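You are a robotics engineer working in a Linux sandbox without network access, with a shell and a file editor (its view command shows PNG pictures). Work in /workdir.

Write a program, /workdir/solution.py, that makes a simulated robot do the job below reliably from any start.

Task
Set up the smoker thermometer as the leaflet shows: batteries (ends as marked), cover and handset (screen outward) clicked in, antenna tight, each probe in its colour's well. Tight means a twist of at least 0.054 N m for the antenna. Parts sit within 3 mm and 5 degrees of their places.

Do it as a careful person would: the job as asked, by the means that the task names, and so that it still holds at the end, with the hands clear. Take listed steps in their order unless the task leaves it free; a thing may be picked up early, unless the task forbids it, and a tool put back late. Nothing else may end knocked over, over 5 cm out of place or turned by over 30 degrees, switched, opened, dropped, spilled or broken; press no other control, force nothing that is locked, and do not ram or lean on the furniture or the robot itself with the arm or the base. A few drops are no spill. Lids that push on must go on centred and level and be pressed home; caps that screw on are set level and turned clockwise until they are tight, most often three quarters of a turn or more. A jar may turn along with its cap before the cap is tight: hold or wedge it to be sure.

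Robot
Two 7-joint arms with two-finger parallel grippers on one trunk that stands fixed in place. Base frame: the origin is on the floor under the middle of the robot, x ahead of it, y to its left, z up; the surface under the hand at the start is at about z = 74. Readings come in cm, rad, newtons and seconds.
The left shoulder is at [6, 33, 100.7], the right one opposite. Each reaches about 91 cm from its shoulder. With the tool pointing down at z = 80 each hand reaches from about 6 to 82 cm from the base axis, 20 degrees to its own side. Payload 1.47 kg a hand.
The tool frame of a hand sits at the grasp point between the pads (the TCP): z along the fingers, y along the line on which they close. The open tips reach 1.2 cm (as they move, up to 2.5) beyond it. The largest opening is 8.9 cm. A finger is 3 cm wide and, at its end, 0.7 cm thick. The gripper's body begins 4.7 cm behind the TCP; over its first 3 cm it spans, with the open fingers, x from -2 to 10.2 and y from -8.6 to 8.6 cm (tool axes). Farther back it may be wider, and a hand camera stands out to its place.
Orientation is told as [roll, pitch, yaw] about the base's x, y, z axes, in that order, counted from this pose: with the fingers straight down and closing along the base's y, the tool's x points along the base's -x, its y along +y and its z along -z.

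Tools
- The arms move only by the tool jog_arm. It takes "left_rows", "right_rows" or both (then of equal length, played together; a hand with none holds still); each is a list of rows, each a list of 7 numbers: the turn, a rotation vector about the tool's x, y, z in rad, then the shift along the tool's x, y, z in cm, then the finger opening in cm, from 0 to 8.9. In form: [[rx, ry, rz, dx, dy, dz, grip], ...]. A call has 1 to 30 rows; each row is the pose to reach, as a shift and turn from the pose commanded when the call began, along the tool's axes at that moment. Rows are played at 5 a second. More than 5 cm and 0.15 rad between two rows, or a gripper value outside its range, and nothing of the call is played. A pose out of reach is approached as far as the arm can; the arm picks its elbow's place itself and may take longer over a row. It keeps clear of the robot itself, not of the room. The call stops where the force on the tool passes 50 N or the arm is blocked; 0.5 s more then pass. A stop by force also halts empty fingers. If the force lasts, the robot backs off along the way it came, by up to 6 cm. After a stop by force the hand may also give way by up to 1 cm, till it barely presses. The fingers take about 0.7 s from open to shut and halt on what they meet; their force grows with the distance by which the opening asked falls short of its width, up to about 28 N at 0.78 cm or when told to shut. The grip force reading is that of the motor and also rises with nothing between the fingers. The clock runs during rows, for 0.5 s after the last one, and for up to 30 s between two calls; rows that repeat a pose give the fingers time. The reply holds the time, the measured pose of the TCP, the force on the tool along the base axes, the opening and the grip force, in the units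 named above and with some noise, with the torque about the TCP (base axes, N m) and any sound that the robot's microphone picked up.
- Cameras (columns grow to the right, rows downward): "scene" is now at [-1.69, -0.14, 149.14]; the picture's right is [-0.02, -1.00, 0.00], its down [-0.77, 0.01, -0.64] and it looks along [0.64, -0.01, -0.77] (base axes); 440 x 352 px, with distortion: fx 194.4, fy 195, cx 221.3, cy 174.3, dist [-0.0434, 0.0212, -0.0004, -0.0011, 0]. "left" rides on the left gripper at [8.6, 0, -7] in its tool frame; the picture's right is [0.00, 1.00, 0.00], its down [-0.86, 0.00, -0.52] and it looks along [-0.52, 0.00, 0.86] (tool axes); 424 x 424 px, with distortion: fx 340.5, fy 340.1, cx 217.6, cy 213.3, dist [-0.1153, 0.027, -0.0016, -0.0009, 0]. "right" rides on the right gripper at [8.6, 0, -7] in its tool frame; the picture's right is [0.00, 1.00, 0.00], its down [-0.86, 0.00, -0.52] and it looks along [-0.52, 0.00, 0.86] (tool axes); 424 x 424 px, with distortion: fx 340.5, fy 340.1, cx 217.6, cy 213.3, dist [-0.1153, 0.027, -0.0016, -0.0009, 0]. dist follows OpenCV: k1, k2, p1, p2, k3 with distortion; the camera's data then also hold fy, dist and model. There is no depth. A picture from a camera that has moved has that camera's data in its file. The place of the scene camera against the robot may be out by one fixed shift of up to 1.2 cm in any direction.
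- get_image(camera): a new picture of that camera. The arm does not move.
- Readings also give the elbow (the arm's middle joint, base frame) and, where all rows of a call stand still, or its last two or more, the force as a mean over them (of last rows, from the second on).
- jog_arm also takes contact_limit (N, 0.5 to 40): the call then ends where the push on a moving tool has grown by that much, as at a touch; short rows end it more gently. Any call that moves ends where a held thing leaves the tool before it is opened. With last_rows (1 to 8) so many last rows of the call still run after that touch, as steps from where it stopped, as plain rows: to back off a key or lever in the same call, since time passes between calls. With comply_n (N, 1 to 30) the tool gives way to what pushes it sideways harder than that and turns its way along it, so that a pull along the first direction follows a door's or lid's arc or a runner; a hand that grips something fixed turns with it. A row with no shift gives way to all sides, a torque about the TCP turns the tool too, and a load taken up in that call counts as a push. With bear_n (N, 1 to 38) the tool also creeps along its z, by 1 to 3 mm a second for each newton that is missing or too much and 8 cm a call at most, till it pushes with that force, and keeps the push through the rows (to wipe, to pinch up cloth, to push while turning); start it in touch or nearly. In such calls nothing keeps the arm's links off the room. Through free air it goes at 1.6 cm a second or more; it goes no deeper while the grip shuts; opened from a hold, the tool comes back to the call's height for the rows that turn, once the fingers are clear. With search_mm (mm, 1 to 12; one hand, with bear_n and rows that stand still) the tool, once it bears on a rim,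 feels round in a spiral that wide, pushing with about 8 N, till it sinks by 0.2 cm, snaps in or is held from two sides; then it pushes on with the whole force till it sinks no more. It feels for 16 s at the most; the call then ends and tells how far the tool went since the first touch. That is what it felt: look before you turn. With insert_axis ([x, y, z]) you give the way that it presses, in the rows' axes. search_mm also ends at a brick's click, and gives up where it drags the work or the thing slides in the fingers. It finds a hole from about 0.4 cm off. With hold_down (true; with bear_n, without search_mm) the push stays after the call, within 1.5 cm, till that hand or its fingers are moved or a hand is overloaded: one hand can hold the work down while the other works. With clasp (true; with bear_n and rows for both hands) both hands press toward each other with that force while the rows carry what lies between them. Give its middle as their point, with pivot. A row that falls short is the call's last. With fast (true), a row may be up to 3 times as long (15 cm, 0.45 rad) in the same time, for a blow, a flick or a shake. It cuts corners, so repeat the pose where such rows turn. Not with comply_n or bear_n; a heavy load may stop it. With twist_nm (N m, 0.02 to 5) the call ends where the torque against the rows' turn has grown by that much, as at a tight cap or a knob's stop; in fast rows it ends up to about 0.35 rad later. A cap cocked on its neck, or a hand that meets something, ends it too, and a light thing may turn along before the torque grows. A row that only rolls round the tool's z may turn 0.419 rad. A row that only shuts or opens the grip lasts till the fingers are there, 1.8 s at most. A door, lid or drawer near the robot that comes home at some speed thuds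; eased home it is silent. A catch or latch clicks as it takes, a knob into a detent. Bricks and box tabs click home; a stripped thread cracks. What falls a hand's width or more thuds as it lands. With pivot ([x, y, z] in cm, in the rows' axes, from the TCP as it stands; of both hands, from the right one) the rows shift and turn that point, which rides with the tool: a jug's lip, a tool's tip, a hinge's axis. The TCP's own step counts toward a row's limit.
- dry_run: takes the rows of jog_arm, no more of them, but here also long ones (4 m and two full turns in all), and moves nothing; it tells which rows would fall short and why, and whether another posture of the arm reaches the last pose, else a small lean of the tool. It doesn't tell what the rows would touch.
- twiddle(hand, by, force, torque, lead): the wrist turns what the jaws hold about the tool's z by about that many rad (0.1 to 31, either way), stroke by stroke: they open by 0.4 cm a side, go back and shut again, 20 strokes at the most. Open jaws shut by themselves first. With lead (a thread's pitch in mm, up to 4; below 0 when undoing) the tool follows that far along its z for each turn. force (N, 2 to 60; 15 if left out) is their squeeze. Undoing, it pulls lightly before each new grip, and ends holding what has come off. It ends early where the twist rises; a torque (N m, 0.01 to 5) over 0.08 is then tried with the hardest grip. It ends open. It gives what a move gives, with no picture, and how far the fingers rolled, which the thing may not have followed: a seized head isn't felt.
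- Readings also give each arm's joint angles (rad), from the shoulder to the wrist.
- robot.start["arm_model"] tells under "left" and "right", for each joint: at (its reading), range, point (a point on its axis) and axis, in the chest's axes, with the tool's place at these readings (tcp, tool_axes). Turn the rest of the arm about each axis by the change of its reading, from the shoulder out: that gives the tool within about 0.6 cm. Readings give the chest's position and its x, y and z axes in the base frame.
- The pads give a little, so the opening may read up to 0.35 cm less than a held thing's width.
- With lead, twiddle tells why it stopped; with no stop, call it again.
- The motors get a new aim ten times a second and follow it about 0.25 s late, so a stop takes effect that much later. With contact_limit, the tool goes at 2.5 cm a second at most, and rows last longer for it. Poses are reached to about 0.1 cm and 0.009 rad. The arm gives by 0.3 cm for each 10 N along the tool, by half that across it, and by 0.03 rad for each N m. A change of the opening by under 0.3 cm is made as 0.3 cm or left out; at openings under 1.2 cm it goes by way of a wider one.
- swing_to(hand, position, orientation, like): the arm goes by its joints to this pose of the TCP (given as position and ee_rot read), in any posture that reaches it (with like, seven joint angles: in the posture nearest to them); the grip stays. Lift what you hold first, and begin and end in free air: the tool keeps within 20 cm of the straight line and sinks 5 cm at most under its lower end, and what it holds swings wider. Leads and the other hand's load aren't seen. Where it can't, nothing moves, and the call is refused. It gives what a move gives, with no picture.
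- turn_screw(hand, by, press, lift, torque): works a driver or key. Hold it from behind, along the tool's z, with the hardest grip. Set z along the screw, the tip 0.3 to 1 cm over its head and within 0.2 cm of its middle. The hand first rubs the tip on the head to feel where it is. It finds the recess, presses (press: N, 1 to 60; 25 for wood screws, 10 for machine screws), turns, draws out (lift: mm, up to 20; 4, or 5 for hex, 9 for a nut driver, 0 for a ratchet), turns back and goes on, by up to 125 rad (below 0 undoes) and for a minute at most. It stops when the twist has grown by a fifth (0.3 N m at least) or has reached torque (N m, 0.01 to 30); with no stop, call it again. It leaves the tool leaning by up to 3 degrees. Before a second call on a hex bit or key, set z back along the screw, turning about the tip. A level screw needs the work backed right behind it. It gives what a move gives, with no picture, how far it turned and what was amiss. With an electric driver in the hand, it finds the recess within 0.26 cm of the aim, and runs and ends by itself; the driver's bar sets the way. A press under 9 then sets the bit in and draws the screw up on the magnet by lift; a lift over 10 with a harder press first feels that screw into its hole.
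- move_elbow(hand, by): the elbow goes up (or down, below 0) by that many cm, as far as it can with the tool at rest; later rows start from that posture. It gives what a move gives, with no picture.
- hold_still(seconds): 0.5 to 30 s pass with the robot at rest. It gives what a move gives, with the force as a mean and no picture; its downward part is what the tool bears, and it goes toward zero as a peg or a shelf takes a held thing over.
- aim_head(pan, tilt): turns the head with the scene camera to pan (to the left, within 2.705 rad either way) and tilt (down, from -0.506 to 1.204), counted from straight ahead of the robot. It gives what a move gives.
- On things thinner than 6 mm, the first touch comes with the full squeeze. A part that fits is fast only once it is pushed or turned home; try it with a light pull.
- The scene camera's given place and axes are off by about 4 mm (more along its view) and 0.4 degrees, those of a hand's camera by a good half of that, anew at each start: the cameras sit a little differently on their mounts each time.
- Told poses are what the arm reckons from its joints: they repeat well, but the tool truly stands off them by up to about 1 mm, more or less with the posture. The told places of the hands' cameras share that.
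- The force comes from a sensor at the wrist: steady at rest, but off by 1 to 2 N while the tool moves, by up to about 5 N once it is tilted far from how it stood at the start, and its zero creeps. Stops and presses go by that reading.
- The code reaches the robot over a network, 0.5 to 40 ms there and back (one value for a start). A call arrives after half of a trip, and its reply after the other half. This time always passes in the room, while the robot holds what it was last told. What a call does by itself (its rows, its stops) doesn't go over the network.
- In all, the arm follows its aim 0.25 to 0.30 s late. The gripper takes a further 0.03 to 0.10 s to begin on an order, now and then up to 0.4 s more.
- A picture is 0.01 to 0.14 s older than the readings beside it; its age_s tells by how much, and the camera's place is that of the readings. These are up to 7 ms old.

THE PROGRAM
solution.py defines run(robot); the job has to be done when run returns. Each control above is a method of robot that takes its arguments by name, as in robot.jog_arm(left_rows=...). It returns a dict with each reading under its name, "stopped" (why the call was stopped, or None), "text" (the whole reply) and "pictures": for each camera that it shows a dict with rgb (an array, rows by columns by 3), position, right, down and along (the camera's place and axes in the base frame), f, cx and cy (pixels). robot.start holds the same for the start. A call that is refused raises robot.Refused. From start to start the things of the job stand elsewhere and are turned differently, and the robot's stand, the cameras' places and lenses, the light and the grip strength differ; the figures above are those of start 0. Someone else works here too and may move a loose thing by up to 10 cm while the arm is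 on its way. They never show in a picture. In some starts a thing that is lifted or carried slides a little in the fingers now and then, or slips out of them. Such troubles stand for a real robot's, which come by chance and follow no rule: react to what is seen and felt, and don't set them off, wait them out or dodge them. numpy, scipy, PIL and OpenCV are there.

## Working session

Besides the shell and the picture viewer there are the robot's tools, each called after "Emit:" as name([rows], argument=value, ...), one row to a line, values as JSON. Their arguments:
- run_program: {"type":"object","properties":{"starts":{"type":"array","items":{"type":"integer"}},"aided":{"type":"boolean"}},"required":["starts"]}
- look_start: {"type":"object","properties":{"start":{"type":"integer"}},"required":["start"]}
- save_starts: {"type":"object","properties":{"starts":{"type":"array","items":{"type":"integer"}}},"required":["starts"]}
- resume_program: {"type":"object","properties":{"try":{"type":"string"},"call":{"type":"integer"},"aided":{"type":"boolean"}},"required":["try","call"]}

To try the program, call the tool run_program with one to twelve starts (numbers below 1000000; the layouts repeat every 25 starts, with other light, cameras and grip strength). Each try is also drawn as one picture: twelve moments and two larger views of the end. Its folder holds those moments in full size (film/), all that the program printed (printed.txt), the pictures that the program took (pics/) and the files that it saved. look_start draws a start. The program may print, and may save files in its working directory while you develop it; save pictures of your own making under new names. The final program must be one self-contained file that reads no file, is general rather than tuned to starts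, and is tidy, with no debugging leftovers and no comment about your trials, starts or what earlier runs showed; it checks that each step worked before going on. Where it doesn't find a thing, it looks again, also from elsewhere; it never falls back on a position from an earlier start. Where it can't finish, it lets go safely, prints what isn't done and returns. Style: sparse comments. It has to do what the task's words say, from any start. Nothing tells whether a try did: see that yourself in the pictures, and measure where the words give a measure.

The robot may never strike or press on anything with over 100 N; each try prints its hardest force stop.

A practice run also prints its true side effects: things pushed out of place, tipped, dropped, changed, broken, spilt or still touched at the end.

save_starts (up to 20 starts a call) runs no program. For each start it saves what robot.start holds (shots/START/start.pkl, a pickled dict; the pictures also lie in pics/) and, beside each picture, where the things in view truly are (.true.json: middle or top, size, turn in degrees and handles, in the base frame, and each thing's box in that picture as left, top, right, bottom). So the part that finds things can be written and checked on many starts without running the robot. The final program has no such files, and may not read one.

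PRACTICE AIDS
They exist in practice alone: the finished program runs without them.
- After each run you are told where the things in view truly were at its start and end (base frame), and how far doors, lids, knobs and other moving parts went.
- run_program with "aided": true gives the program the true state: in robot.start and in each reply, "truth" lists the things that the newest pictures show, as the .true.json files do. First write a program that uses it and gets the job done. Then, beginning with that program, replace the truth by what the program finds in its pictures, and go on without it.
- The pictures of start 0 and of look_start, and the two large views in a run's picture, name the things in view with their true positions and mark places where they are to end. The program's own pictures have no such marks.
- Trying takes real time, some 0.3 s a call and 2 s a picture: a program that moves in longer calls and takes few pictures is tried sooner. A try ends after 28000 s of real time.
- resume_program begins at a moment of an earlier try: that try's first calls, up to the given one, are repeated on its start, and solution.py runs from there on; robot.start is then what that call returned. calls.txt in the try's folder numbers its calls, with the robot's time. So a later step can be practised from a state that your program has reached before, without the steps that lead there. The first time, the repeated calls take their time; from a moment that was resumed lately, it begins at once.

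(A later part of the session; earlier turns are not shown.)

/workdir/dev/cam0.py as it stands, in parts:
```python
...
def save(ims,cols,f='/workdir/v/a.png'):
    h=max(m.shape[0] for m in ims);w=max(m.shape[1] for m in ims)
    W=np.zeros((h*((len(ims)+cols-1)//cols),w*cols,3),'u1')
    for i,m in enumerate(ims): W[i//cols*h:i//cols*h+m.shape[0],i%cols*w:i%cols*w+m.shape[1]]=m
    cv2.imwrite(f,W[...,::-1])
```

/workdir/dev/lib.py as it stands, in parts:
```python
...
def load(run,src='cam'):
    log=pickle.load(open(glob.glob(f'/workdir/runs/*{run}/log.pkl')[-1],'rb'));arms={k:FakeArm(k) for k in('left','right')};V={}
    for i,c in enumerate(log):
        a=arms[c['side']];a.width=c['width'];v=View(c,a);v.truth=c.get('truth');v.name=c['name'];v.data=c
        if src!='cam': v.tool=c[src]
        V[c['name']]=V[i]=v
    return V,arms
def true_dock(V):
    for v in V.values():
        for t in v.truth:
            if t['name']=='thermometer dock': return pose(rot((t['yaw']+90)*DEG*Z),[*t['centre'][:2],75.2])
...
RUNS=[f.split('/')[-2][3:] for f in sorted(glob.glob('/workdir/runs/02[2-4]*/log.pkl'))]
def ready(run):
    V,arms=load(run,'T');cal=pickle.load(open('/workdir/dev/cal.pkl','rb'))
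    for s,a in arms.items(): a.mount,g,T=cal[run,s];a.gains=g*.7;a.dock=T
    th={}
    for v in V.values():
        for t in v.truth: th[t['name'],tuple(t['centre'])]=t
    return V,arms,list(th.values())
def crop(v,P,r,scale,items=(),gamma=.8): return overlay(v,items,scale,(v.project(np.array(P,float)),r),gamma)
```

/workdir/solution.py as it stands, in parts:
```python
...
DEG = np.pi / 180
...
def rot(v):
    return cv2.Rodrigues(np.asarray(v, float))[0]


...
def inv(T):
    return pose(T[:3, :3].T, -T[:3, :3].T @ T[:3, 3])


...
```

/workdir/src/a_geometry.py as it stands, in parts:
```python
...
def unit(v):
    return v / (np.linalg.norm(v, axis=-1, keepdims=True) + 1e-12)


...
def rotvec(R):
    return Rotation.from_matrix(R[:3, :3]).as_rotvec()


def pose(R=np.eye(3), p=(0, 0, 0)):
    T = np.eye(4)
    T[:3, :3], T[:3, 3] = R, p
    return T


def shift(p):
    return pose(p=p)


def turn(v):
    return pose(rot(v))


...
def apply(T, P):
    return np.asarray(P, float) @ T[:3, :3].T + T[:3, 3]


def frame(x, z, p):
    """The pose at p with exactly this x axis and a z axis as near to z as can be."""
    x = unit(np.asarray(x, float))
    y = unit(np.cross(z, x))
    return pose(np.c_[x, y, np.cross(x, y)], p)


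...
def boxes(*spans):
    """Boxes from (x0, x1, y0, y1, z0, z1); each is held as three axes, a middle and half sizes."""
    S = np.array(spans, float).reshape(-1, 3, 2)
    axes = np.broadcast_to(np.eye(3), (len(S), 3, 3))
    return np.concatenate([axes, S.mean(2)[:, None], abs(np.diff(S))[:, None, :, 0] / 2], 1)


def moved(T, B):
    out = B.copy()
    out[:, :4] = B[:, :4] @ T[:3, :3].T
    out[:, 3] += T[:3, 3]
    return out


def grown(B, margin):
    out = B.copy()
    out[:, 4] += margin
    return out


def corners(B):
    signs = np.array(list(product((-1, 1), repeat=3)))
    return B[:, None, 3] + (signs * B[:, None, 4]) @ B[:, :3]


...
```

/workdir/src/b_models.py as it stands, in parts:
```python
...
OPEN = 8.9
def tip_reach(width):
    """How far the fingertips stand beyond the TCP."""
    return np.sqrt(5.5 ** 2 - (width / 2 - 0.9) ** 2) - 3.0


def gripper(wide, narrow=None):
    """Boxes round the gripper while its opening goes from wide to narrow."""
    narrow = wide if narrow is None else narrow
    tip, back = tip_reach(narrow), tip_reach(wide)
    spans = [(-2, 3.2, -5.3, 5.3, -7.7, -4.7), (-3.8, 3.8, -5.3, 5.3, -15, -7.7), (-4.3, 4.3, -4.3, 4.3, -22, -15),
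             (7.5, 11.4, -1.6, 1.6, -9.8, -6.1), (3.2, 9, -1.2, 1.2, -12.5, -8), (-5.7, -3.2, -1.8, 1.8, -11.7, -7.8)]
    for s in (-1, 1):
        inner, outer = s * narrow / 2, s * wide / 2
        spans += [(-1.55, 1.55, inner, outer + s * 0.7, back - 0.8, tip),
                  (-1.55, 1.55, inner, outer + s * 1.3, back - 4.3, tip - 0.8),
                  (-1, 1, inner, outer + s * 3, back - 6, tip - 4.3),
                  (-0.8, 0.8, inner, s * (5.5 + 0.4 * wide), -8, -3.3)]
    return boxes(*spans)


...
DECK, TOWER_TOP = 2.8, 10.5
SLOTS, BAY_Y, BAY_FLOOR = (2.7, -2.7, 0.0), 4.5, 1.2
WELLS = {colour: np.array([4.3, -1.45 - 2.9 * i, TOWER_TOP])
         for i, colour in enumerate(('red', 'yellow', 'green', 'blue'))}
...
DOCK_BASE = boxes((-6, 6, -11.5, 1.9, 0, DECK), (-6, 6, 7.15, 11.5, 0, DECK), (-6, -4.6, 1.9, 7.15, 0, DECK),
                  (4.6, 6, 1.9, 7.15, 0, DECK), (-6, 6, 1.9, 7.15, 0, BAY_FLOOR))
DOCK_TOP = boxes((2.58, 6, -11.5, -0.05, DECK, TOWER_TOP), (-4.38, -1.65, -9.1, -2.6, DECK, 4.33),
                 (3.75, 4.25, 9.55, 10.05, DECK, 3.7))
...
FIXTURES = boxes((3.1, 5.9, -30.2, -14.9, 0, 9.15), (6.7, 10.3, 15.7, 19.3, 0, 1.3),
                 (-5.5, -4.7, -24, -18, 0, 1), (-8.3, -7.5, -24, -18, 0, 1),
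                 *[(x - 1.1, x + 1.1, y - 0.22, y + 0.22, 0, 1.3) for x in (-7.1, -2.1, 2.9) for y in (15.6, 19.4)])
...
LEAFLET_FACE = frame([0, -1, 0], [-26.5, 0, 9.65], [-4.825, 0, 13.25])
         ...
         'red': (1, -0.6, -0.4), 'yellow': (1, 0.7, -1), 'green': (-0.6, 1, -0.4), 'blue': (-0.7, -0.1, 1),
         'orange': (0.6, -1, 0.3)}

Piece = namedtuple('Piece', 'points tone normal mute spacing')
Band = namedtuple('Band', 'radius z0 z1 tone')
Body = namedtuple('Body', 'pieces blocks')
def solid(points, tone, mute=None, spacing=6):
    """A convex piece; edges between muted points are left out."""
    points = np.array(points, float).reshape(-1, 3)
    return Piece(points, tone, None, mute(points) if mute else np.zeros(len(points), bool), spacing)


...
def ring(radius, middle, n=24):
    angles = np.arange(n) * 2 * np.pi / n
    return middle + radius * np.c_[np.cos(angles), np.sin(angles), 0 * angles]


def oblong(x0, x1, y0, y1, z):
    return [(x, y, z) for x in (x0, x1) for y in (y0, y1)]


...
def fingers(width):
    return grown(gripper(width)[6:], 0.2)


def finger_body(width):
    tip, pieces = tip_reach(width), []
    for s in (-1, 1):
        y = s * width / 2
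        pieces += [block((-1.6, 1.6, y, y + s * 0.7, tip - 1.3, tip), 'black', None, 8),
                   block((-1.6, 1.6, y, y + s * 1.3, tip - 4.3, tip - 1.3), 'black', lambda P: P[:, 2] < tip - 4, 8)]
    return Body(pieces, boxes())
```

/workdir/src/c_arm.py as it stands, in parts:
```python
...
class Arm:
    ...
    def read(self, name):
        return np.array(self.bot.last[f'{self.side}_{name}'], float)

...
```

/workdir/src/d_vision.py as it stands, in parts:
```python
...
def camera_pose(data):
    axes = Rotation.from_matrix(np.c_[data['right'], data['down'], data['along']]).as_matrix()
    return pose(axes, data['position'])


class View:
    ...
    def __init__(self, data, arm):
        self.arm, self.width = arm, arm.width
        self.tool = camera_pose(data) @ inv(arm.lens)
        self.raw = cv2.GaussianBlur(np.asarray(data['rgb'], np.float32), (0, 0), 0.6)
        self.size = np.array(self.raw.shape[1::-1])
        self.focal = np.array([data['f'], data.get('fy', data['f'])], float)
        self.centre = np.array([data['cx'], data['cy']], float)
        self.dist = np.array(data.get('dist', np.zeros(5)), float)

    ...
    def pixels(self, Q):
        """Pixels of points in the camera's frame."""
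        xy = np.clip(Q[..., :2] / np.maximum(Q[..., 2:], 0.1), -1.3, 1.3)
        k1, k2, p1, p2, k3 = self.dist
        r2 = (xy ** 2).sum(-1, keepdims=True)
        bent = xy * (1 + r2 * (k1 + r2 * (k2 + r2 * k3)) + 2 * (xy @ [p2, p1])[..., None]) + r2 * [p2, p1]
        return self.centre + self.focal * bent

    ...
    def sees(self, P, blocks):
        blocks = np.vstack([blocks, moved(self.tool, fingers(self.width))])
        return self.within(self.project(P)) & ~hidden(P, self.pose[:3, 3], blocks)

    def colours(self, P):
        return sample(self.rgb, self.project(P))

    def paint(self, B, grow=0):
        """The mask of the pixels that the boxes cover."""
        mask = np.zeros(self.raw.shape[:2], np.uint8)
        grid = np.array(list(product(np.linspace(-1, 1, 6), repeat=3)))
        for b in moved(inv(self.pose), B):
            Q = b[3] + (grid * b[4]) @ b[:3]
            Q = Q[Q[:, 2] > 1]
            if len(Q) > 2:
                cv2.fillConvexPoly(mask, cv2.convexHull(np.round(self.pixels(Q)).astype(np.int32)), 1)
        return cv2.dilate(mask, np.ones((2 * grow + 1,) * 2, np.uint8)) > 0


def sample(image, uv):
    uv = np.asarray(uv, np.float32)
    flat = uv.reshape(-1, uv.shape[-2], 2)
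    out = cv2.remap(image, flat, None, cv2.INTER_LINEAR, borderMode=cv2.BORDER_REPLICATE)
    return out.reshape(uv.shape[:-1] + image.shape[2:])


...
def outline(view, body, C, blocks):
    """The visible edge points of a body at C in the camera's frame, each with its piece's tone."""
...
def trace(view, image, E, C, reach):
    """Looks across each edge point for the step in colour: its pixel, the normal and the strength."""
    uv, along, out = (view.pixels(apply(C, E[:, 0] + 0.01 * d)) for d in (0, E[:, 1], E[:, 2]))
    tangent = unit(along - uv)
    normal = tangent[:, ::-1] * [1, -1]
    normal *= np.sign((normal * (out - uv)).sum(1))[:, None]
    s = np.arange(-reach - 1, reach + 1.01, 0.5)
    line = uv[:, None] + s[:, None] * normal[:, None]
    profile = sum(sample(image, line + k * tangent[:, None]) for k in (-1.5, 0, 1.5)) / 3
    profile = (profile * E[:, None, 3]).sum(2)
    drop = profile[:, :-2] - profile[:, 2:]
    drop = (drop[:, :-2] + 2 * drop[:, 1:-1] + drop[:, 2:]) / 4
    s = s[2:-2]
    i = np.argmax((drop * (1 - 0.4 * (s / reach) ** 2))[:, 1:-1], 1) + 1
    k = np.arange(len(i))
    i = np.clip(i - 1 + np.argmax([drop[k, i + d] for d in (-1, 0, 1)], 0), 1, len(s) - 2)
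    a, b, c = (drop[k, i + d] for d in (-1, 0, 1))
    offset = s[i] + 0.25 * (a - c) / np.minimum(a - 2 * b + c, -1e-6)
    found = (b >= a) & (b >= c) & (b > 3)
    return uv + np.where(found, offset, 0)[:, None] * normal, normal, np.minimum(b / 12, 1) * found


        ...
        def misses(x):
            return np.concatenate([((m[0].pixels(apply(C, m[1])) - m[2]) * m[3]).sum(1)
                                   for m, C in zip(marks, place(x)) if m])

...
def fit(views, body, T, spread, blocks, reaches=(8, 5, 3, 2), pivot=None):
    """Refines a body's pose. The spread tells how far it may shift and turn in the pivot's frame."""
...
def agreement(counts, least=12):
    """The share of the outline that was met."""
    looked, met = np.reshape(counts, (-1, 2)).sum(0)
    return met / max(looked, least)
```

View /workdir/v/a.png

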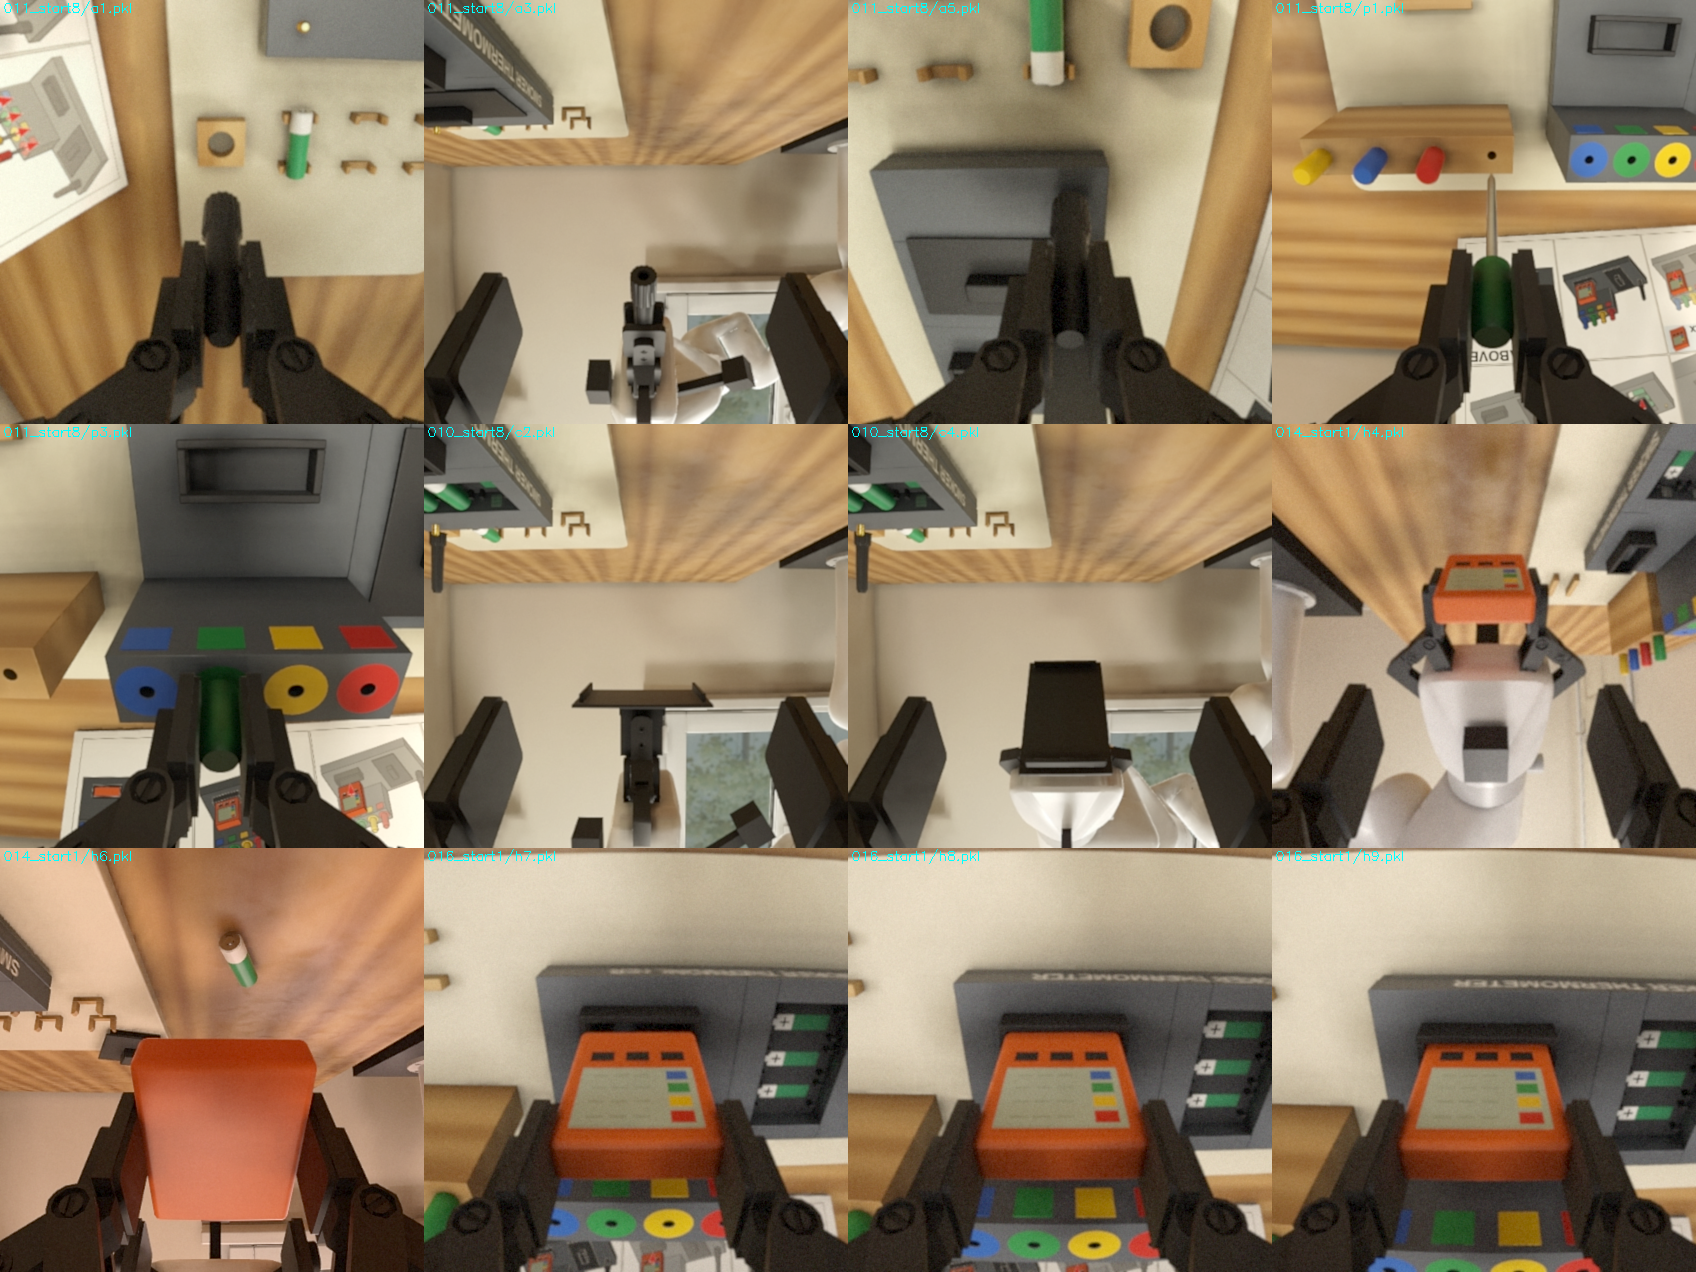

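```bash
cd /workdir && cat > dev/t5.py <<'E'
from lib import *
S={}
def hsv(c): 
    h=cv2.cvtColor(np.asarray(c,np.float32).reshape(1,-1,3),cv2.COLOR_RGB2HSV)[0];h[:,0]=(h[:,0]+30)%360-30;return h
bd=np.array(list(product(np.linspace(-11,11,12),np.linspace(-30,30,23),[0])))
tb=np.array(list(product(np.linspace(-30,-14,12),np.linspace(-30,40,23),[-1.2])))
for run in RUNS:
    V,arms,th=ready(run);D=true_dock(V);bl=moved(D,np.vstack([DOCK_BASE,DOCK_TOP,FIXTURES]))
    for k,v in V.items():
        if not isinstance(k,str): continue
        eye=v.pose[:3,3];others=np.vstack([bl]+[moved(shift(t['centre']),boxes((-6,6,-6,6,-1,1.2 if t['name']!='handset' else 4))) for t in th if t['name'] in('battery','battery cover','handset','antenna') or 'probe' in t['name']])
        def add(name,P,b=bl,r=0):
            P=np.atleast_2d(P);ok=v.sees(P+r*unit(eye-P)+.05*Z,b)
            if ok.any(): S.setdefault(name,[]).append(hsv(v.colours(P)[ok]))
        add('board',apply(D,bd),others);add('table',apply(D,tb),others)
        for t in th:
            c=np.array(t['centre']);n=t['name']
            if n=='battery':
                a=rot(t['yaw']*DEG*Z)@X;add('green',c-.7*a,r=.8);add('white',c+1.7*a,r=.8);add('beyond',c-3.1*a,r=.8)
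            if n=='battery cover': add('cover',c+ring(2.2,-.1*Z,8))
            if n=='handset': add('handset',c+ring(1.5,.9*Z,8))
            if n=='antenna': add('antenna',c+np.outer([-1,0,1,2,3],Z),r=1)
            if 'probe' in n: add(n,c+np.outer([3.8,4.5,5.2,6],Z),r=1)
            if 'leaflet' in n: add('leaflet',apply(pose(rot((t['yaw']+90)*DEG*Z),[*c[:2],74])@LEAFLET_FACE,np.array(list(product(np.linspace(-19,19,12),np.linspace(-13,13,10),[.1])))))
        for k,w in WELLS.items(): add(k+' disc',apply(D,ring(.8,w,6)))
        add('deck',apply(D,np.array(list(product(np.linspace(-5,2,5),(8,9,10,11,0,1),[DECK])))))
for k,v in S.items():
    v=np.vstack(v);q=np.percentile(v,[2,10,50,90,98],axis=0);print('%-14s'%k,len(v),'H',q[:,0].round(0),'S',q[:,1].round(2),'V',q[:,2].round(0))
E
cd dev; python t5.py
```

```text
board          14273 H [37. 39. 43. 49. 72.] S [0.1  0.14 0.21 0.27 0.32] V [106. 139. 191. 228. 246.]
table          14194 H [27. 28. 31. 34. 36.] S [0.42 0.52 0.59 0.65 0.69] V [105. 128. 163. 194. 210.]
green probe    433 H [113. 117. 126. 130. 133.] S [0.32 0.41 0.64 0.69 0.71] V [ 63.  73. 111. 161. 172.]
green          564 H [126. 132. 136. 139. 141.] S [0.32 0.45 0.61 0.69 0.71] V [ 60.  77. 113. 143. 163.]
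white          543 H [ 31.  35.  42. 122. 183.] S [0.02 0.04 0.11 0.25 0.5 ] V [ 82. 128. 186. 227. 245.]
beyond         557 H [ 27.  31.  40.  48. 133.] S [0.18 0.22 0.3  0.63 0.71] V [ 55.  78. 131. 177. 202.]
cover          1172 H [ -2.  19.  31.  44. 222.] S [0.02 0.06 0.15 0.24 0.3 ] V [12. 19. 31. 56. 79.]
antenna        949 H [18. 26. 32. 39. 44.] S [0.07 0.17 0.28 0.41 0.48] V [15. 18. 23. 32. 68.]
leaflet        6422 H [ 14.  33.  38.  48. 126.] S [0.04 0.07 0.14 0.19 0.59] V [ 35.  67. 162. 211. 228.]
red disc       1066 H [2. 3. 3. 4. 4.] S [0.61 0.72 0.84 0.87 0.89] V [129. 149. 180. 215. 227.]
yellow disc    1080 H [43. 44. 47. 50. 60.] S [0.61 0.76 0.91 0.95 0.96] V [152. 163. 210. 246. 260.]
green disc     1118 H [124. 126. 129. 130. 131.] S [0.45 0.5  0.61 0.7  0.72] V [ 75.  94. 133. 155. 170.]
blue disc      1045 H [219. 220. 221. 223. 223.] S [0.56 0.6  0.68 0.78 0.79] V [102. 129. 168. 199. 215.]
deck           7475 H [-14.  22. 196. 249. 306.] S [0.   0.01 0.02 0.04 0.07] V [ 46.  57.  77.  99. 112.]
handset        1166 H [16. 17. 19. 21. 24.] S [0.59 0.73 0.83 0.89 0.91] V [129. 148. 192. 239. 251.]
red probe      249 H [1. 2. 3. 4. 5.] S [0.47 0.51 0.82 0.91 0.92] V [110. 130. 167. 213. 230.]
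blue probe     240 H [220. 221. 222. 224. 226.] S [0.51 0.55 0.68 0.78 0.81] V [ 87. 102. 143. 179. 192.]
yellow probe   231 H [40. 42. 45. 49. 50.] S [0.73 0.76 0.93 0.98 0.99] V [116. 145. 183. 223. 247.]
```

```bash
cd /workdir && python - <<'E'
import re
p='src/b_models.py';s=open(p).read()
s=s[:s.index('def finger_body')].rstrip()+'\n'
s=s.replace("""         'orange': (0.6, -1, 0.3)}
""","""         'orange': (0.6, -1, 0.3), 'any': (0, 0, 0)}
# Ranges of hue, saturation and value.
SHADES = {'red': [((-15, 0.42, 50), (10, 1, 999))], 'orange': [((10, 0.5, 45), (24.5, 1, 999))],
          'yellow': [((39, 0.62, 70), (70, 1, 999))], 'green': [((90, 0.25, 25), (170, 1, 999))],
          'blue': [((200, 0.35, 45), (245, 1, 999))], 'paper': [((-30, 0, 90), (330, 0.3, 999))],
          'dark': [((-30, 0, 0), (330, 0.36, 85)), ((-30, 0, 0), (330, 1, 42))]}
""")
s=s.replace("""def oblong(""","""def drum(radius, z0, z1):
    return np.vstack([ring(radius, z0 * Z), ring(radius, z1 * Z)])


def oblong(""")
s=s.replace("""        spans += [(-1.55, 1.55, inner, outer + s * 0.7, back - 0.8, tip),
                  (-1.55, 1.55, inner, outer + s * 1.3, back - 4.3, tip - 0.8),""","""        spans += [(-1.5, 1.5, inner, outer + s * 0.7, back - 1.2, tip),
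                  (-1.5, 1.5, inner, outer + s * 1.3, back - 4.3, tip - 1.2),""")
s=s.replace("DOCK_TOP = boxes(","BAY = boxes((-4.6, 4.6, 1.9, 7.15, BAY_FLOOR, DECK))\nDOCK_TOP = boxes(")
open(p,'w').write(s)

p='src/d_vision.py';s=open(p).read()
s=s.replace("""        self.arm, self.width = arm, arm.width
        self.tool = camera_pose(data) @ inv(arm.lens)
""","""        self.arm, self.width, self.tool = arm, arm.width, arm.pose
""")
s=s.replace("""    def paint(self""","""    def mask(self, tone):
        hsv = cv2.cvtColor(self.rgb, cv2.COLOR_RGB2HSV)
        hsv[..., 0] = (hsv[..., 0] + 30) % 360 - 30
        return np.any([cv2.inRange(hsv, np.float32(low), np.float32(high)) for low, high in SHADES[tone]], 0)

    def hull(self, P):
        \"\"\"The mask of the pixels that a convex thing covers.\"\"\"
        mask = np.zeros(self.raw.shape[:2], np.uint8)
        Q = apply(inv(self.pose), P)
        Q = Q[Q[:, 2] > 1]
        if len(Q) > 2:
            cv2.fillConvexPoly(mask, cv2.convexHull(np.round(self.pixels(Q)).astype(np.int32)), 1)
        return mask.view(bool)

    def paint(self""")
a=s.index('        """The mask of the pixels that the boxes cover."""');b=s.index('def sample(')
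s=s[:a]+'''        """The same for boxes, together with the fingers."""
        grid = np.array(list(product(np.linspace(-1, 1, 6), repeat=3)))
        B = np.vstack([B, moved(self.tool, fingers(self.width))])
        mask = np.any([self.hull(b[3] + (grid * b[4]) @ b[:3]) for b in B], 0)
        return cv2.dilate(mask.view(np.uint8), np.ones((2 * grow + 1,) * 2, np.uint8)) > 0


def blobs(mask, least):
    """The patches of a mask, each as its own mask, its middle and its area."""
    mask = cv2.morphologyEx(mask.view(np.uint8), cv2.MORPH_OPEN, np.ones((3, 3), np.uint8))
    _, labels, stats, middles = cv2.connectedComponentsWithStats(mask)
    return [(labels == i, middles[i], stats[i, 4]) for i in np.argsort(-stats[:, 4]) if i and stats[i, 4] >= least]


def crossing(eyes, rays):
    """The point nearest to the rays, and how far they miss it."""
    across = [np.eye(3) - np.outer(ray, ray) for ray in rays]
    point = np.linalg.lstsq(np.vstack(across), np.concatenate([A @ e for A, e in zip(across, eyes)]), rcond=None)[0]
    return point, max(np.linalg.norm(A @ (point - e)) for A, e in zip(across, eyes))


'''+s[b:]
s=s.replace("""    profile = (profile * E[:, None, 3]).sum(2)
    drop = profile[:, :-2] - profile[:, 2:]
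    drop = (drop[:, :-2] + 2 * drop[:, 1:-1] + drop[:, 2:]) / 4
""","""    drop = profile[:, :-2] - profile[:, 2:]
    drop = (drop[:, :-2] + 2 * drop[:, 1:-1] + drop[:, 2:]) / 4
    drop = np.where(E[:, 3].any(1)[:, None], (drop * E[:, None, 3]).sum(2), np.linalg.norm(drop, axis=2))
""")
s=s.replace("def paint(self, B, grow=0)","def paint(self, B, grow=2)")
open(p,'w').write(s)
p='dev/lib.py';s=open(p).read()
s=s.replace("a.width=c['width'];v=View","a.width=c['width'];a.pose=c['T'];v=View").replace("        if src!='cam': v.tool=c[src]\n","")
open(p,'w').write(s)
E
cat > dev/t6.py <<'E'
from lib import *
import scipy.optimize as so
# geometry of the parts against the truth
def T_of(t): 
    return pose(rot(t['yaw']*DEG*Z),t['centre'])
R=[];
for run in RUNS:
    V,arms,th=ready(run)
    for t in th:
        if t['name']!='battery' or t['centre'][2] not in(75.9,76.3,74.7): continue
        T=T_of(t)@turn(90*DEG*Y);vs=[v for k,v in V.items() if isinstance(k,str) and np.linalg.norm(v.pose[:3,3]-t['centre'])<40 and v.sees(apply(T,drum(.7,-2.5,2.5)+[-.7,0,0]),moved(true_dock(V),np.vstack([DOCK_BASE,DOCK_TOP]))).all()]
        if len(vs)<3: continue
        best=[]
        for L in(3.3,3.4,3.5,3.6,3.7):
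          for r in(.68,.71,.74):
            F,c=fit(vs,Body([Band(r,-2.45,-2.45+L,'green')],boxes()),T,[.5,.5,.5,.1,.1,.1],boxes(),(5,3,2))
            e=[]
            for v in vs:
                C=inv(v.pose)@F;E=outline(v,Body([Band(r,-2.45,-2.45+L,'green')],boxes()),C,boxes());tg,n,w=trace(v,v.rgb,E,C,2);e.append(np.minimum(np.linalg.norm(tg-v.pixels(apply(C,E[:,0])),axis=1),1)[w>0])
            best.append((np.concatenate(e).mean(),L,r,*(inv(T)@F)[:3,3]))
        R.append(min(best))
    if len(R)>25: break
R=np.array(R);print('battery',len(R),R.mean(0),R.std(0))
E
cd dev; python t6.py; python - <<'E'
import json
for t in json.load(open('/workdir/shots/13/pics/000_scene.true.json'))['things']: print({k:v for k,v in t.items() if k!='box'})
E
```

```text
battery 26 [ 0.334  3.5    0.689 -0.003  0.008 -0.054] [0.061 0.124 0.018 0.085 0.051 0.093]
{'name': 'red probe', 'centre': [63.7, -16.0, 81.6], 'size': [1.5, 1.5, 12.1], 'yaw': -90.0, 'tilt': 0, 'foot_top_z': [75.6, 87.7]}
{'name': 'yellow probe', 'centre': [63.7, -24.0, 81.6], 'size': [1.5, 1.5, 12.1], 'yaw': -90.0, 'tilt': 0, 'foot_top_z': [75.6, 87.7]}
{'name': 'green probe', 'centre': [63.7, -12.0, 81.6], 'size': [1.5, 1.5, 12.1], 'yaw': -90.0, 'tilt': 0, 'foot_top_z': [75.6, 87.7]}
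{'name': 'blue probe', 'centre': [63.7, -20.0, 81.6], 'size': [1.5, 1.5, 12.1], 'yaw': -90.0, 'tilt': 0, 'foot_top_z': [75.6, 87.7]}
{'name': 'battery', 'centre': [49.8, 23.1, 75.9], 'size': [5.0, 1.4, 1.4], 'yaw': -18.0, 'tilt': 11, 'foot_top_z': [75.1, 76.8]}
{'name': 'battery', 'centre': [70.0, 40.6, 74.7], 'size': [5.0, 1.4, 1.4], 'yaw': -2.0, 'tilt': 14, 'foot_top_z': [73.9, 75.6]}
{'name': 'battery cover', 'centre': [52.2, 31.8, 76.3], 'size': [6.0, 10.0, 2.2], 'yaw': 105.0, 'tilt': 0, 'foot_top_z': [75.2, 77.4]}
{'name': 'antenna', 'centre': [67.7, 22.0, 79.1], 'size': [1.8, 1.8, 7.8], 'yaw': -90.0, 'tilt': 0, 'foot_top_z': [75.2, 83.0]}
{'name': 'handset', 'centre': [55.0, -20.3, 79.1], 'size': [5.6, 1.8, 7.8], 'yaw': -147.0, 'tilt': 0, 'foot_top_z': [75.2, 83.0]}
{'name': 'thermometer dock', 'centre': [59.2, 4.5, 80.4], 'size': [23.0, 12.0, 10.5], 'yaw': -90.0, 'tilt': 0, 'foot_top_z': [75.2, 85.7]}
{'name': 'cream prep board', 'centre': [59.2, 4.5, 79.2], 'size': [62.0, 24.0, 10.4], 'yaw': -90.0, 'tilt': 0, 'foot_top_z': [74.0, 84.4]}
```

```bash
cd /workdir && cat > src/e_parts.py <<'E'


# ---------------------------------------------------------------- parts

Grasp = namedtuple('Grasp', 'tool width opening cost')
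NEUTRAL, ORANGE = (0.33, 0.33, 0.33), (0.63, 0.27, 0.1)
SPINS = [turn(a * DEG * Z) for a in range(0, 360, 10)]


def pinch(tip, direction, closing, width, play, cost):
    """The grasp that has the middle of the fingertips at tip."""
    tool = frame(np.cross(closing, direction), direction, tip - tip_reach(width) * direction)
    return Grasp(tool, width, min(width + play, OPEN), cost)


def end_grasps(width, heights, play):
    """Grasps from the upper end of a rod; the fingers' lowest corner comes to one of the heights."""
    return [pinch((z + 1.5 * np.sin(lean * DEG)) * Z, rot(lean * DEG * Y) @ -Z, side * Y, width, play,
                  lean / 25 + rank / 2)
            for rank, z in enumerate(heights) for lean in (0, 8, 16, 24, 32) for side in (1, -1)]


def cross_grasps(width, z0, z1, leans, plays):
    """Grasps across the stretch of a rod from z0 to z1."""
    out, line = [], np.outer(np.arange(z0, z1, 0.05), Z)
    for lean, offset, side, play in product(leans, np.arange(-7, 8) * 0.4, (1, -1), plays):
        direction = rot(lean * DEG * Y) @ -X
        tip = ((z0 + z1) / 2 + offset) * Z - (0.42 - 1.5 * abs(np.sin(lean * DEG))) * X
        grasp = pinch(tip, direction, side * Y, width, play, 0)
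        Q = apply(inv(grasp.tool), line)
        pinched = line[(abs(Q[:, 0]) < 1.5) & (Q[:, 2] < tip_reach(width)), 2]
        if len(pinched) > 16:
            cost = abs(pinched.mean() - (z0 + z1) / 2) / 2 + 30 / len(pinched) + 0.5 * (play < max(plays))
            out.append(grasp._replace(cost=cost))
    return out


def box_grasps(middle, half, costs, bite, leans, plays):
    """Grasps of a box; costs holds the pairs of an approach direction and a closing axis."""
    out = []
    for (straight, closing), cost in costs.items():
        straight, closing = np.array(straight), np.array(closing)
        across = np.cross(straight, closing)
        depth, length, width = (half @ abs(a) for a in (straight, across, 2 * closing))
        room = int(max(length - 1.4, 0) / 0.8)
        for k, lean, side, play in product(range(-room, room + 1), leans, (1, -1), plays):
            reach = min(bite - depth, depth - 0.3 - 1.5 * abs(np.sin(lean * DEG)))
            direction = rot(lean * DEG * closing) @ straight
            tip = middle + reach * straight + 0.8 * k * across
            if length < 1.5:
                tip = tip + 0.5 * bite * np.tan(lean * DEG) * np.cross(closing, straight)
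            out.append(pinch(tip, direction, side * closing, width, play,
                             cost + abs(k) / 2 + abs(lean) / 25 + 0.5 * (play < max(plays))))
    return out


class Part:
    """A loose part.

    core: the corners of the piece by whose tone it is found; shape: boxes round it; rests: the ways
    it may lie; flips: turns that leave the core as it is; marks: points, with the way they face and
    their colour, that tell the flips apart; turns: turns about z that change nothing; seat: its
    place in the dock's frame; rim: how far over the seat it is caught when it misses."""
    turns, marks, round = [np.eye(4)], [], False

    def __init__(self, name, seat, lead):
        self.name, self.seat, self.lead = name, seat, np.array(lead, float)
        self.pose = self.holder = self.held = None
        self.guesses, self.done = [], False

    @property
    def middle(self):
        return (self.core.min(0) + self.core.max(0)) / 2

    def flips(self):
        return [shift(self.middle) @ turn(np.pi * axis) @ shift(-self.middle) for axis in self.flip_axes]

    def level(self, T):
        """The same pose of a round part with its y axis level."""
        if not self.round:
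            return T
        y = np.cross(Z, T[:3, 2]) if abs(T[2, 2]) < 0.999 else Y
        return frame(np.cross(y, T[:3, 2]), T[:3, 2], T[:3, 3])


class Battery(Part):
    """Its z axis points to the white plus end."""
    tone, round, turns, flip_axes = 'green', True, SPINS, [0 * Y, Y]
    core = drum(0.7, -2.5, 1.0)
    shape = boxes((-0.7, 0.7, -0.7, 0.7, -2.5, 2.5))
    body = Body([Band(0.7, -2.5, 1.0, 'green')], boxes())
    marks = [(p, unit(p * [1, 1, 0]), NEUTRAL) for z in (1.4, 1.7, 2.0) for p in ring(0.7, z * Z, 16)]
    rests = [rot(90 * DEG * Y)]
    grasps = cross_grasps(1.4, -2.4, 2.4, (0, 8, -8, 18, -18, 30, -30, 45, -45), (1.5, 0.6))
    entry, rim, slack = 0.55, 1.5, 0.15


class Cover(Part):
    """Its x axis is the long one and its tab points along z."""
    tone, turns, flip_axes = 'dark', [np.eye(4), turn(np.pi * Z)], [0 * X, X]
    shape = boxes((-5, 5, -3, 3, -0.15, 0.15), (-1.7, 1.7, -0.7, 0.7, 0.15, 1.35),
                  (4.2, 4.55, -2.55, 2.55, -0.85, -0.15), (-4.55, -4.2, -2.55, 2.55, -0.85, -0.15))
    core = corners(shape)[0]
    body = Body([solid(P, 'any' if i == 1 else 'dark') for i, P in enumerate(corners(shape))], shape)
    rests = [np.eye(3)]
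    grasps = (box_grasps(0.75 * Z, shape[1, 4], {((0, 0, -1), (0, 1, 0)): 0, ((0, 0, -1), (1, 0, 0)): 1},
                         1.0, (0, 8, -8, 16, -16), (2.4, 1.2))
              + box_grasps(0 * Z, np.array([4, 3, 1.0]), {((0, 0, 1), (0, 1, 0)): 2}, 1.7, (0,), (2.4,)))
    entry, rim, slack = 0.13, 0.72, 0.15


class Antenna(Part):
    """Its origin is at the threaded end."""
    tone, round, turns, flip_axes = 'dark', True, SPINS, [0 * Y, Y]
    core = drum(0.635, 0, 7.8)
    shape = boxes((-0.9, 0.9, -0.9, 0.9, 0, 1.6), (-0.64, 0.64, -0.64, 0.64, 1.6, 7.8))
    body = Body([solid(drum(0.9, 0, 1.6), 'dark'), solid(drum(0.635, 1.6, 7.8), 'dark')], boxes())
    rests = [np.eye(3), rot(92 * DEG * Y)]
    grasps = end_grasps(1.27, (4.4, 3.2), 2.2) + cross_grasps(1.27, 2.4, 7.7, (-30, -45, -60), (1.5,))
    entry, rim, slack = 0.5, 0.87, 0.2


class Probe(Part):
    """Its origin is at the needle's point."""
    round, turns, flip_axes = True, SPINS, [0 * Y, Y]
    core = drum(0.75, 8.8, 12.1)
    shape = boxes((-0.75, 0.75, -0.75, 0.75, 8.8, 12.1), (-0.2, 0.2, -0.2, 0.2, 0, 8.8))
    rests = [np.eye(3), rot(86 * DEG * Y)]
    grasps = end_grasps(1.5, (9.35,), 1.2) + cross_grasps(1.5, 8.9, 12, (0, -15, -30, -45), (1.5,))
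    entry, rim, slack = 7.8, 8.8, 0.3

    def __init__(self, colour):
        super().__init__(f'{colour} probe', shift(WELLS[colour] - 8.8 * Z), (4.5, -22.5, 10.8))
        self.tone = colour
        needle = solid(np.vstack([drum(0.2, 0.8, 8.8), [0 * Z]]), 'any', lambda P: P[:, 2] > 8, 4)
        self.body = Body([solid(self.core, colour), needle], boxes((-0.6, 0.6, -0.6, 0.6, 8.9, 12)))


class Handset(Part):
    """Its screen faces -x and lies toward +z, above the buttons."""
    tone, flip_axes = 'orange', [0 * X, X, Y, Z]
    shape = boxes((-0.9, 0.9, -2.8, 2.8, -3.9, 3.9))
    core = np.vstack([corners(grown(shape, -inset))[0] for inset in 0.2 * (1 - np.eye(3))])
    body = Body([solid(core, 'orange')], boxes())
    marks = [(np.array([x, y, z]), np.sign(x) * X, NEUTRAL if x < 0 < z else ORANGE)
             for x in (-0.9, 0.9) for y in (-0.8, 0.8) for z in (-2.6, -1.9, 1.9, 2.6)]
    rests = [np.eye(3), rot(90 * DEG * Y), rot(90 * DEG * X)]
    grasps = box_grasps(0 * Z, shape[0, 4], {
        (tuple(s * d), tuple(c)): cost for s in (1, -1) for d, c, cost in (
            (X, Y, 0), (Z, Y, 0), (X, Z, 1.5), (Z, X, 1), (Y, X, 1))}, 1.7, (0, 12, -12, 24, -24), (2.2, 1.0))
    entry, rim, slack = 0.15, 1.5, 0.12
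E
cat > dev/t7.py <<'E'
from lib import *
ims=[]
for run in RUNS[0:25:3]+[RUNS[13]]:
    V,arms,th=ready(run);D=true_dock(V);bl=moved(D,np.vstack([DOCK_BASE,DOCK_TOP,FIXTURES]))
    for t in th:
        c=np.array(t['centre']);Rz=rot(t['yaw']*DEG*Z)
        if t['name']=='antenna': P=Antenna;T=shift(c-3.9*Z);ns='antenna c0 c2 left back'
        elif t['name']=='battery cover': P=Cover;T=pose(Rz@rot(90*DEG*Z),c-.25*Z);ns='cover left c0'
        elif t['name']=='handset': P=Handset;T=pose(Rz@rot(90*DEG*Z)@rot((90 if t['tilt']>45 else 0)*DEG*Y),c);ns='handset right c4'
        elif t['name']=='red probe': P=Probe('red');T=shift(c-6.05*Z);ns='rack right'
        else: continue
        vs=[V[n] for n in ns.split() if n in V];F,cn=fit(vs,P.body,T,[.5,.5,.5,.1,.1,.1],bl)
        print(run[6:],t['name'],(F[:3,3]-T[:3,3]),rotvec(F@inv(T)),round(agreement(cn),2))
        if len(ims)<20: v=vs[0];ims.append(cv2.resize(crop(v,apply(F,P.core.mean(0)),100 if P in(Cover,Handset) else 66,3,[(P.body,F,bl)],.5),(350,350),interpolation=cv2.INTER_AREA))
save(ims,5)
E
cd dev; python t7.py | sort -k2,3 -s
```

```text
Traceback (most recent call last):
  File "/workdir/dev/t7.py", line 1, in <module>
    from lib import *
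  File "/workdir/dev/lib.py", line 3, in <module>
    for f in sorted(glob.glob('/workdir/src/[a-y]_*.py')): exec(compile(open(f).read(),f,'exec'))
                                                           ~~~~^^^^^^^^^^^^^^^^^^^^^^^^^^^^^^^^^^
  File "/workdir/src/e_parts.py", line 139, in <module>
    class Handset(Part):
  File "/workdir/src/e_parts.py", line 143, in Handset
    core = np.vstack([corners(grown(shape, -inset))[0] for inset in 0.2 * (1 - np.eye(3))])
                                    ^^^^^
NameError: name 'shape' is not defined
```

View /workdir/v/a.png

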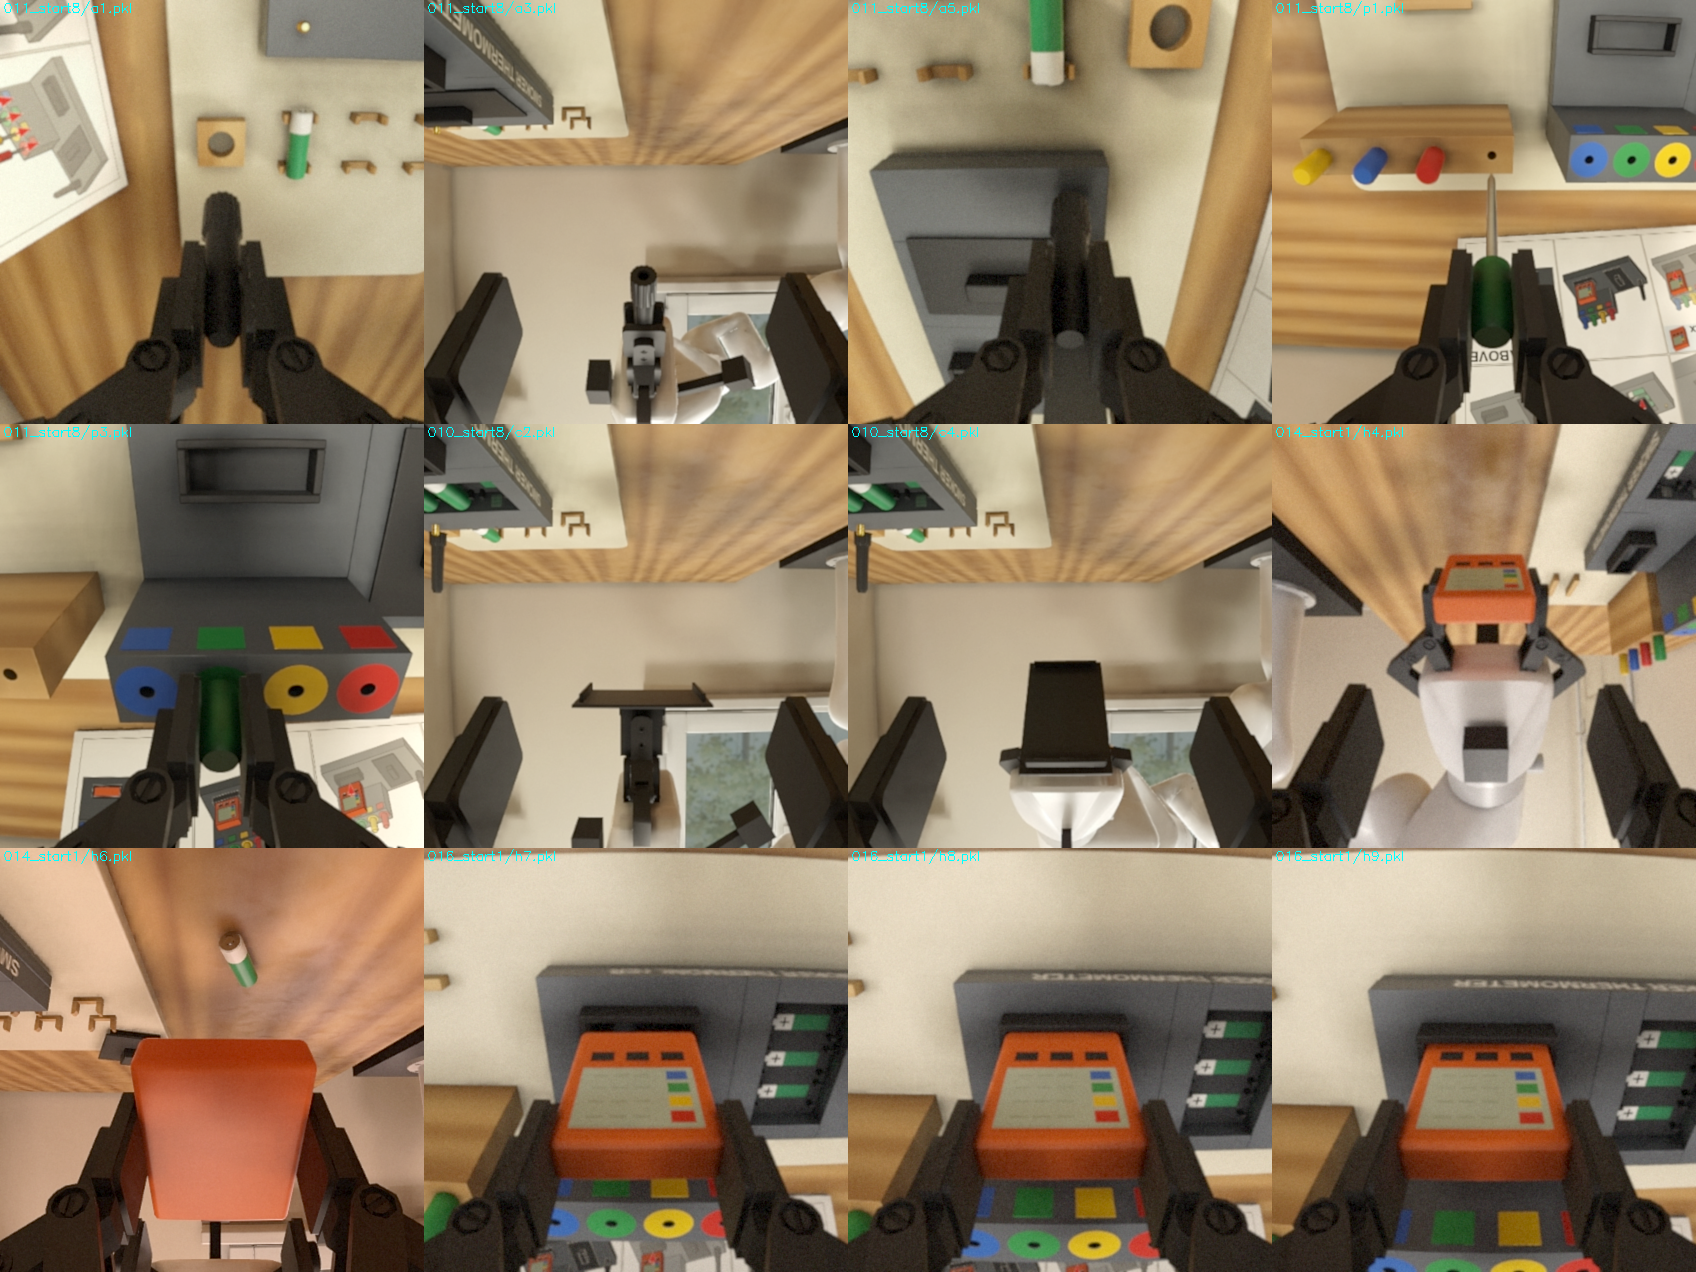

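```bash
cd /workdir && python - <<'E'
p='src/e_parts.py';s=open(p).read()
s=s.replace("core = np.vstack([corners(grown(shape, -inset))[0] for inset in 0.2 * (1 - np.eye(3))])","core = chamfered(shape, 0.2)")
open(p,'w').write(s)
p='src/b_models.py';s=open(p).read()
s=s.replace("def oblong(","def chamfered(B, by):\n    return np.vstack([corners(grown(B, -inset))[0] for inset in by * (1 - np.eye(3))])\n\n\ndef oblong(")
open(p,'w').write(s)
E
cd dev; rm ../v/a.png; python t7.py | sort -k2,3 -s
```

```text
103 antenna [-0.001 -0.02  -0.455] [-0.012  0.006  0.014] 0.83
115 antenna [-0.004  0.031 -0.527] [ 0.002 -0.002  0.003] 0.79
106 antenna [-0.065  0.332 -0.674] [0.05  0.01  0.008] 0.7
100 antenna [-0.068 -0.138 -0.505] [-0.013  0.009  0.008] 0.85
124 antenna [-0.078  0.047 -0.442] [0.011 0.008 0.015] 0.81
118 antenna [-0.085  0.083 -0.482] [0.015 0.003 0.022] 0.84
121 antenna [-0.086 -0.003 -0.472] [0.006 0.016 0.005] 0.79
113 antenna [-0.126  0.275 -0.5  ] [0.032 0.012 0.024] 0.72
109 antenna [-0.127  0.028 -0.323] [-0.018  0.015  0.024] 0.82
112 antenna [-0.151  0.083 -0.488] [0.019 0.015 0.012] 0.83
100 battery cover [-0.07  -0.026 -0.145] [ 0.001 -0.01   0.002] 0.85
103 battery cover [-0.033  0.026 -0.082] [-0.013  0.033 -0.01 ] 0.82
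106 battery cover [ 0.003  0.112 -0.091] [-0.058  0.143  0.016] 0.71
109 battery cover [ 0.034  0.014 -0.031] [-0.124  0.002 -0.001] 0.84
112 battery cover [ 0.016 -0.216 -0.127] [-0.287 -0.013 -0.022] 0.74
115 battery cover [-0.008  0.027 -0.061] [-0.003 -0.004 -0.007] 0.84
118 battery cover [-0.099 -0.033 -0.149] [ 0.041 -0.011  0.001] 0.77
121 battery cover [-0.012 -0.016 -0.027] [-0.145  0.024 -0.007] 0.8
124 battery cover [-0.053 -0.032 -0.042] [ 0.011  0.004 -0.001] 0.76
113 battery cover [ 0.023 -0.004 -0.052] [0.003 0.004 0.002] 0.81
100 handset [ 0.012 -0.007 -0.042] [ 0.17  -0.002  0.009] 1.0
106 handset [ 0.029  0.097 -0.042] [ 0.005 -0.001  0.001] 0.93
109 handset [ 0.007  0.022 -0.028] [ 0.004 -0.279 -0.009] 1.0
115 handset [ 0.082 -0.138 -0.091] [-0.013 -0.002 -0.014] 0.81
118 handset [ 0.019  0.03  -0.034] [ 0.001 -0.001  0.002] 0.99
103 handset [-0.007  0.062 -0.036] [-0.003 -0.001 -0.009] 1.0
112 handset [-0.044 -0.015 -0.018] [ 0.    -0.001  0.003] 1.0
121 handset [-0.052 -0.048 -0.019] [ 0.002 -0.236 -0.011] 1.0
113 handset [-0.076 -0.028 -0.051] [0.006 0.006 0.   ] 0.92
124 handset [-0.116  0.004 -0.054] [ 0.198  0.016 -0.012] 0.89
100 red probe [ 0.092  0.03  -0.313] [-0.002 -0.003 -0.002] 0.96
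103 red probe [ 0.076 -0.075 -0.396] [-0.006 -0.011  0.005] 1.0
106 red probe [-0.019  0.153 -0.383] [0.002 0.002 0.003] 1.0
109 red probe [ 0.003  0.056 -0.281] [ 0.005 -0.001  0.   ] 1.0
112 red probe [ 0.001  0.058 -0.284] [ 0.003 -0.001  0.009] 1.0
115 red probe [-0.001  0.026 -0.381] [ 0.005  0.007 -0.005] 1.0
118 red probe [ 0.101  0.058 -0.284] [ 0.002 -0.008 -0.005] 0.96
121 red probe [-0.005  0.085 -0.297] [ 0.006 -0.    -0.009] 0.95
124 red probe [ 0.006  0.048 -0.305] [ 0.005 -0.001 -0.007] 0.95
113 red probe [ 0.072 -0.062 -0.291] [-0.004 -0.005  0.008] 0.95
```

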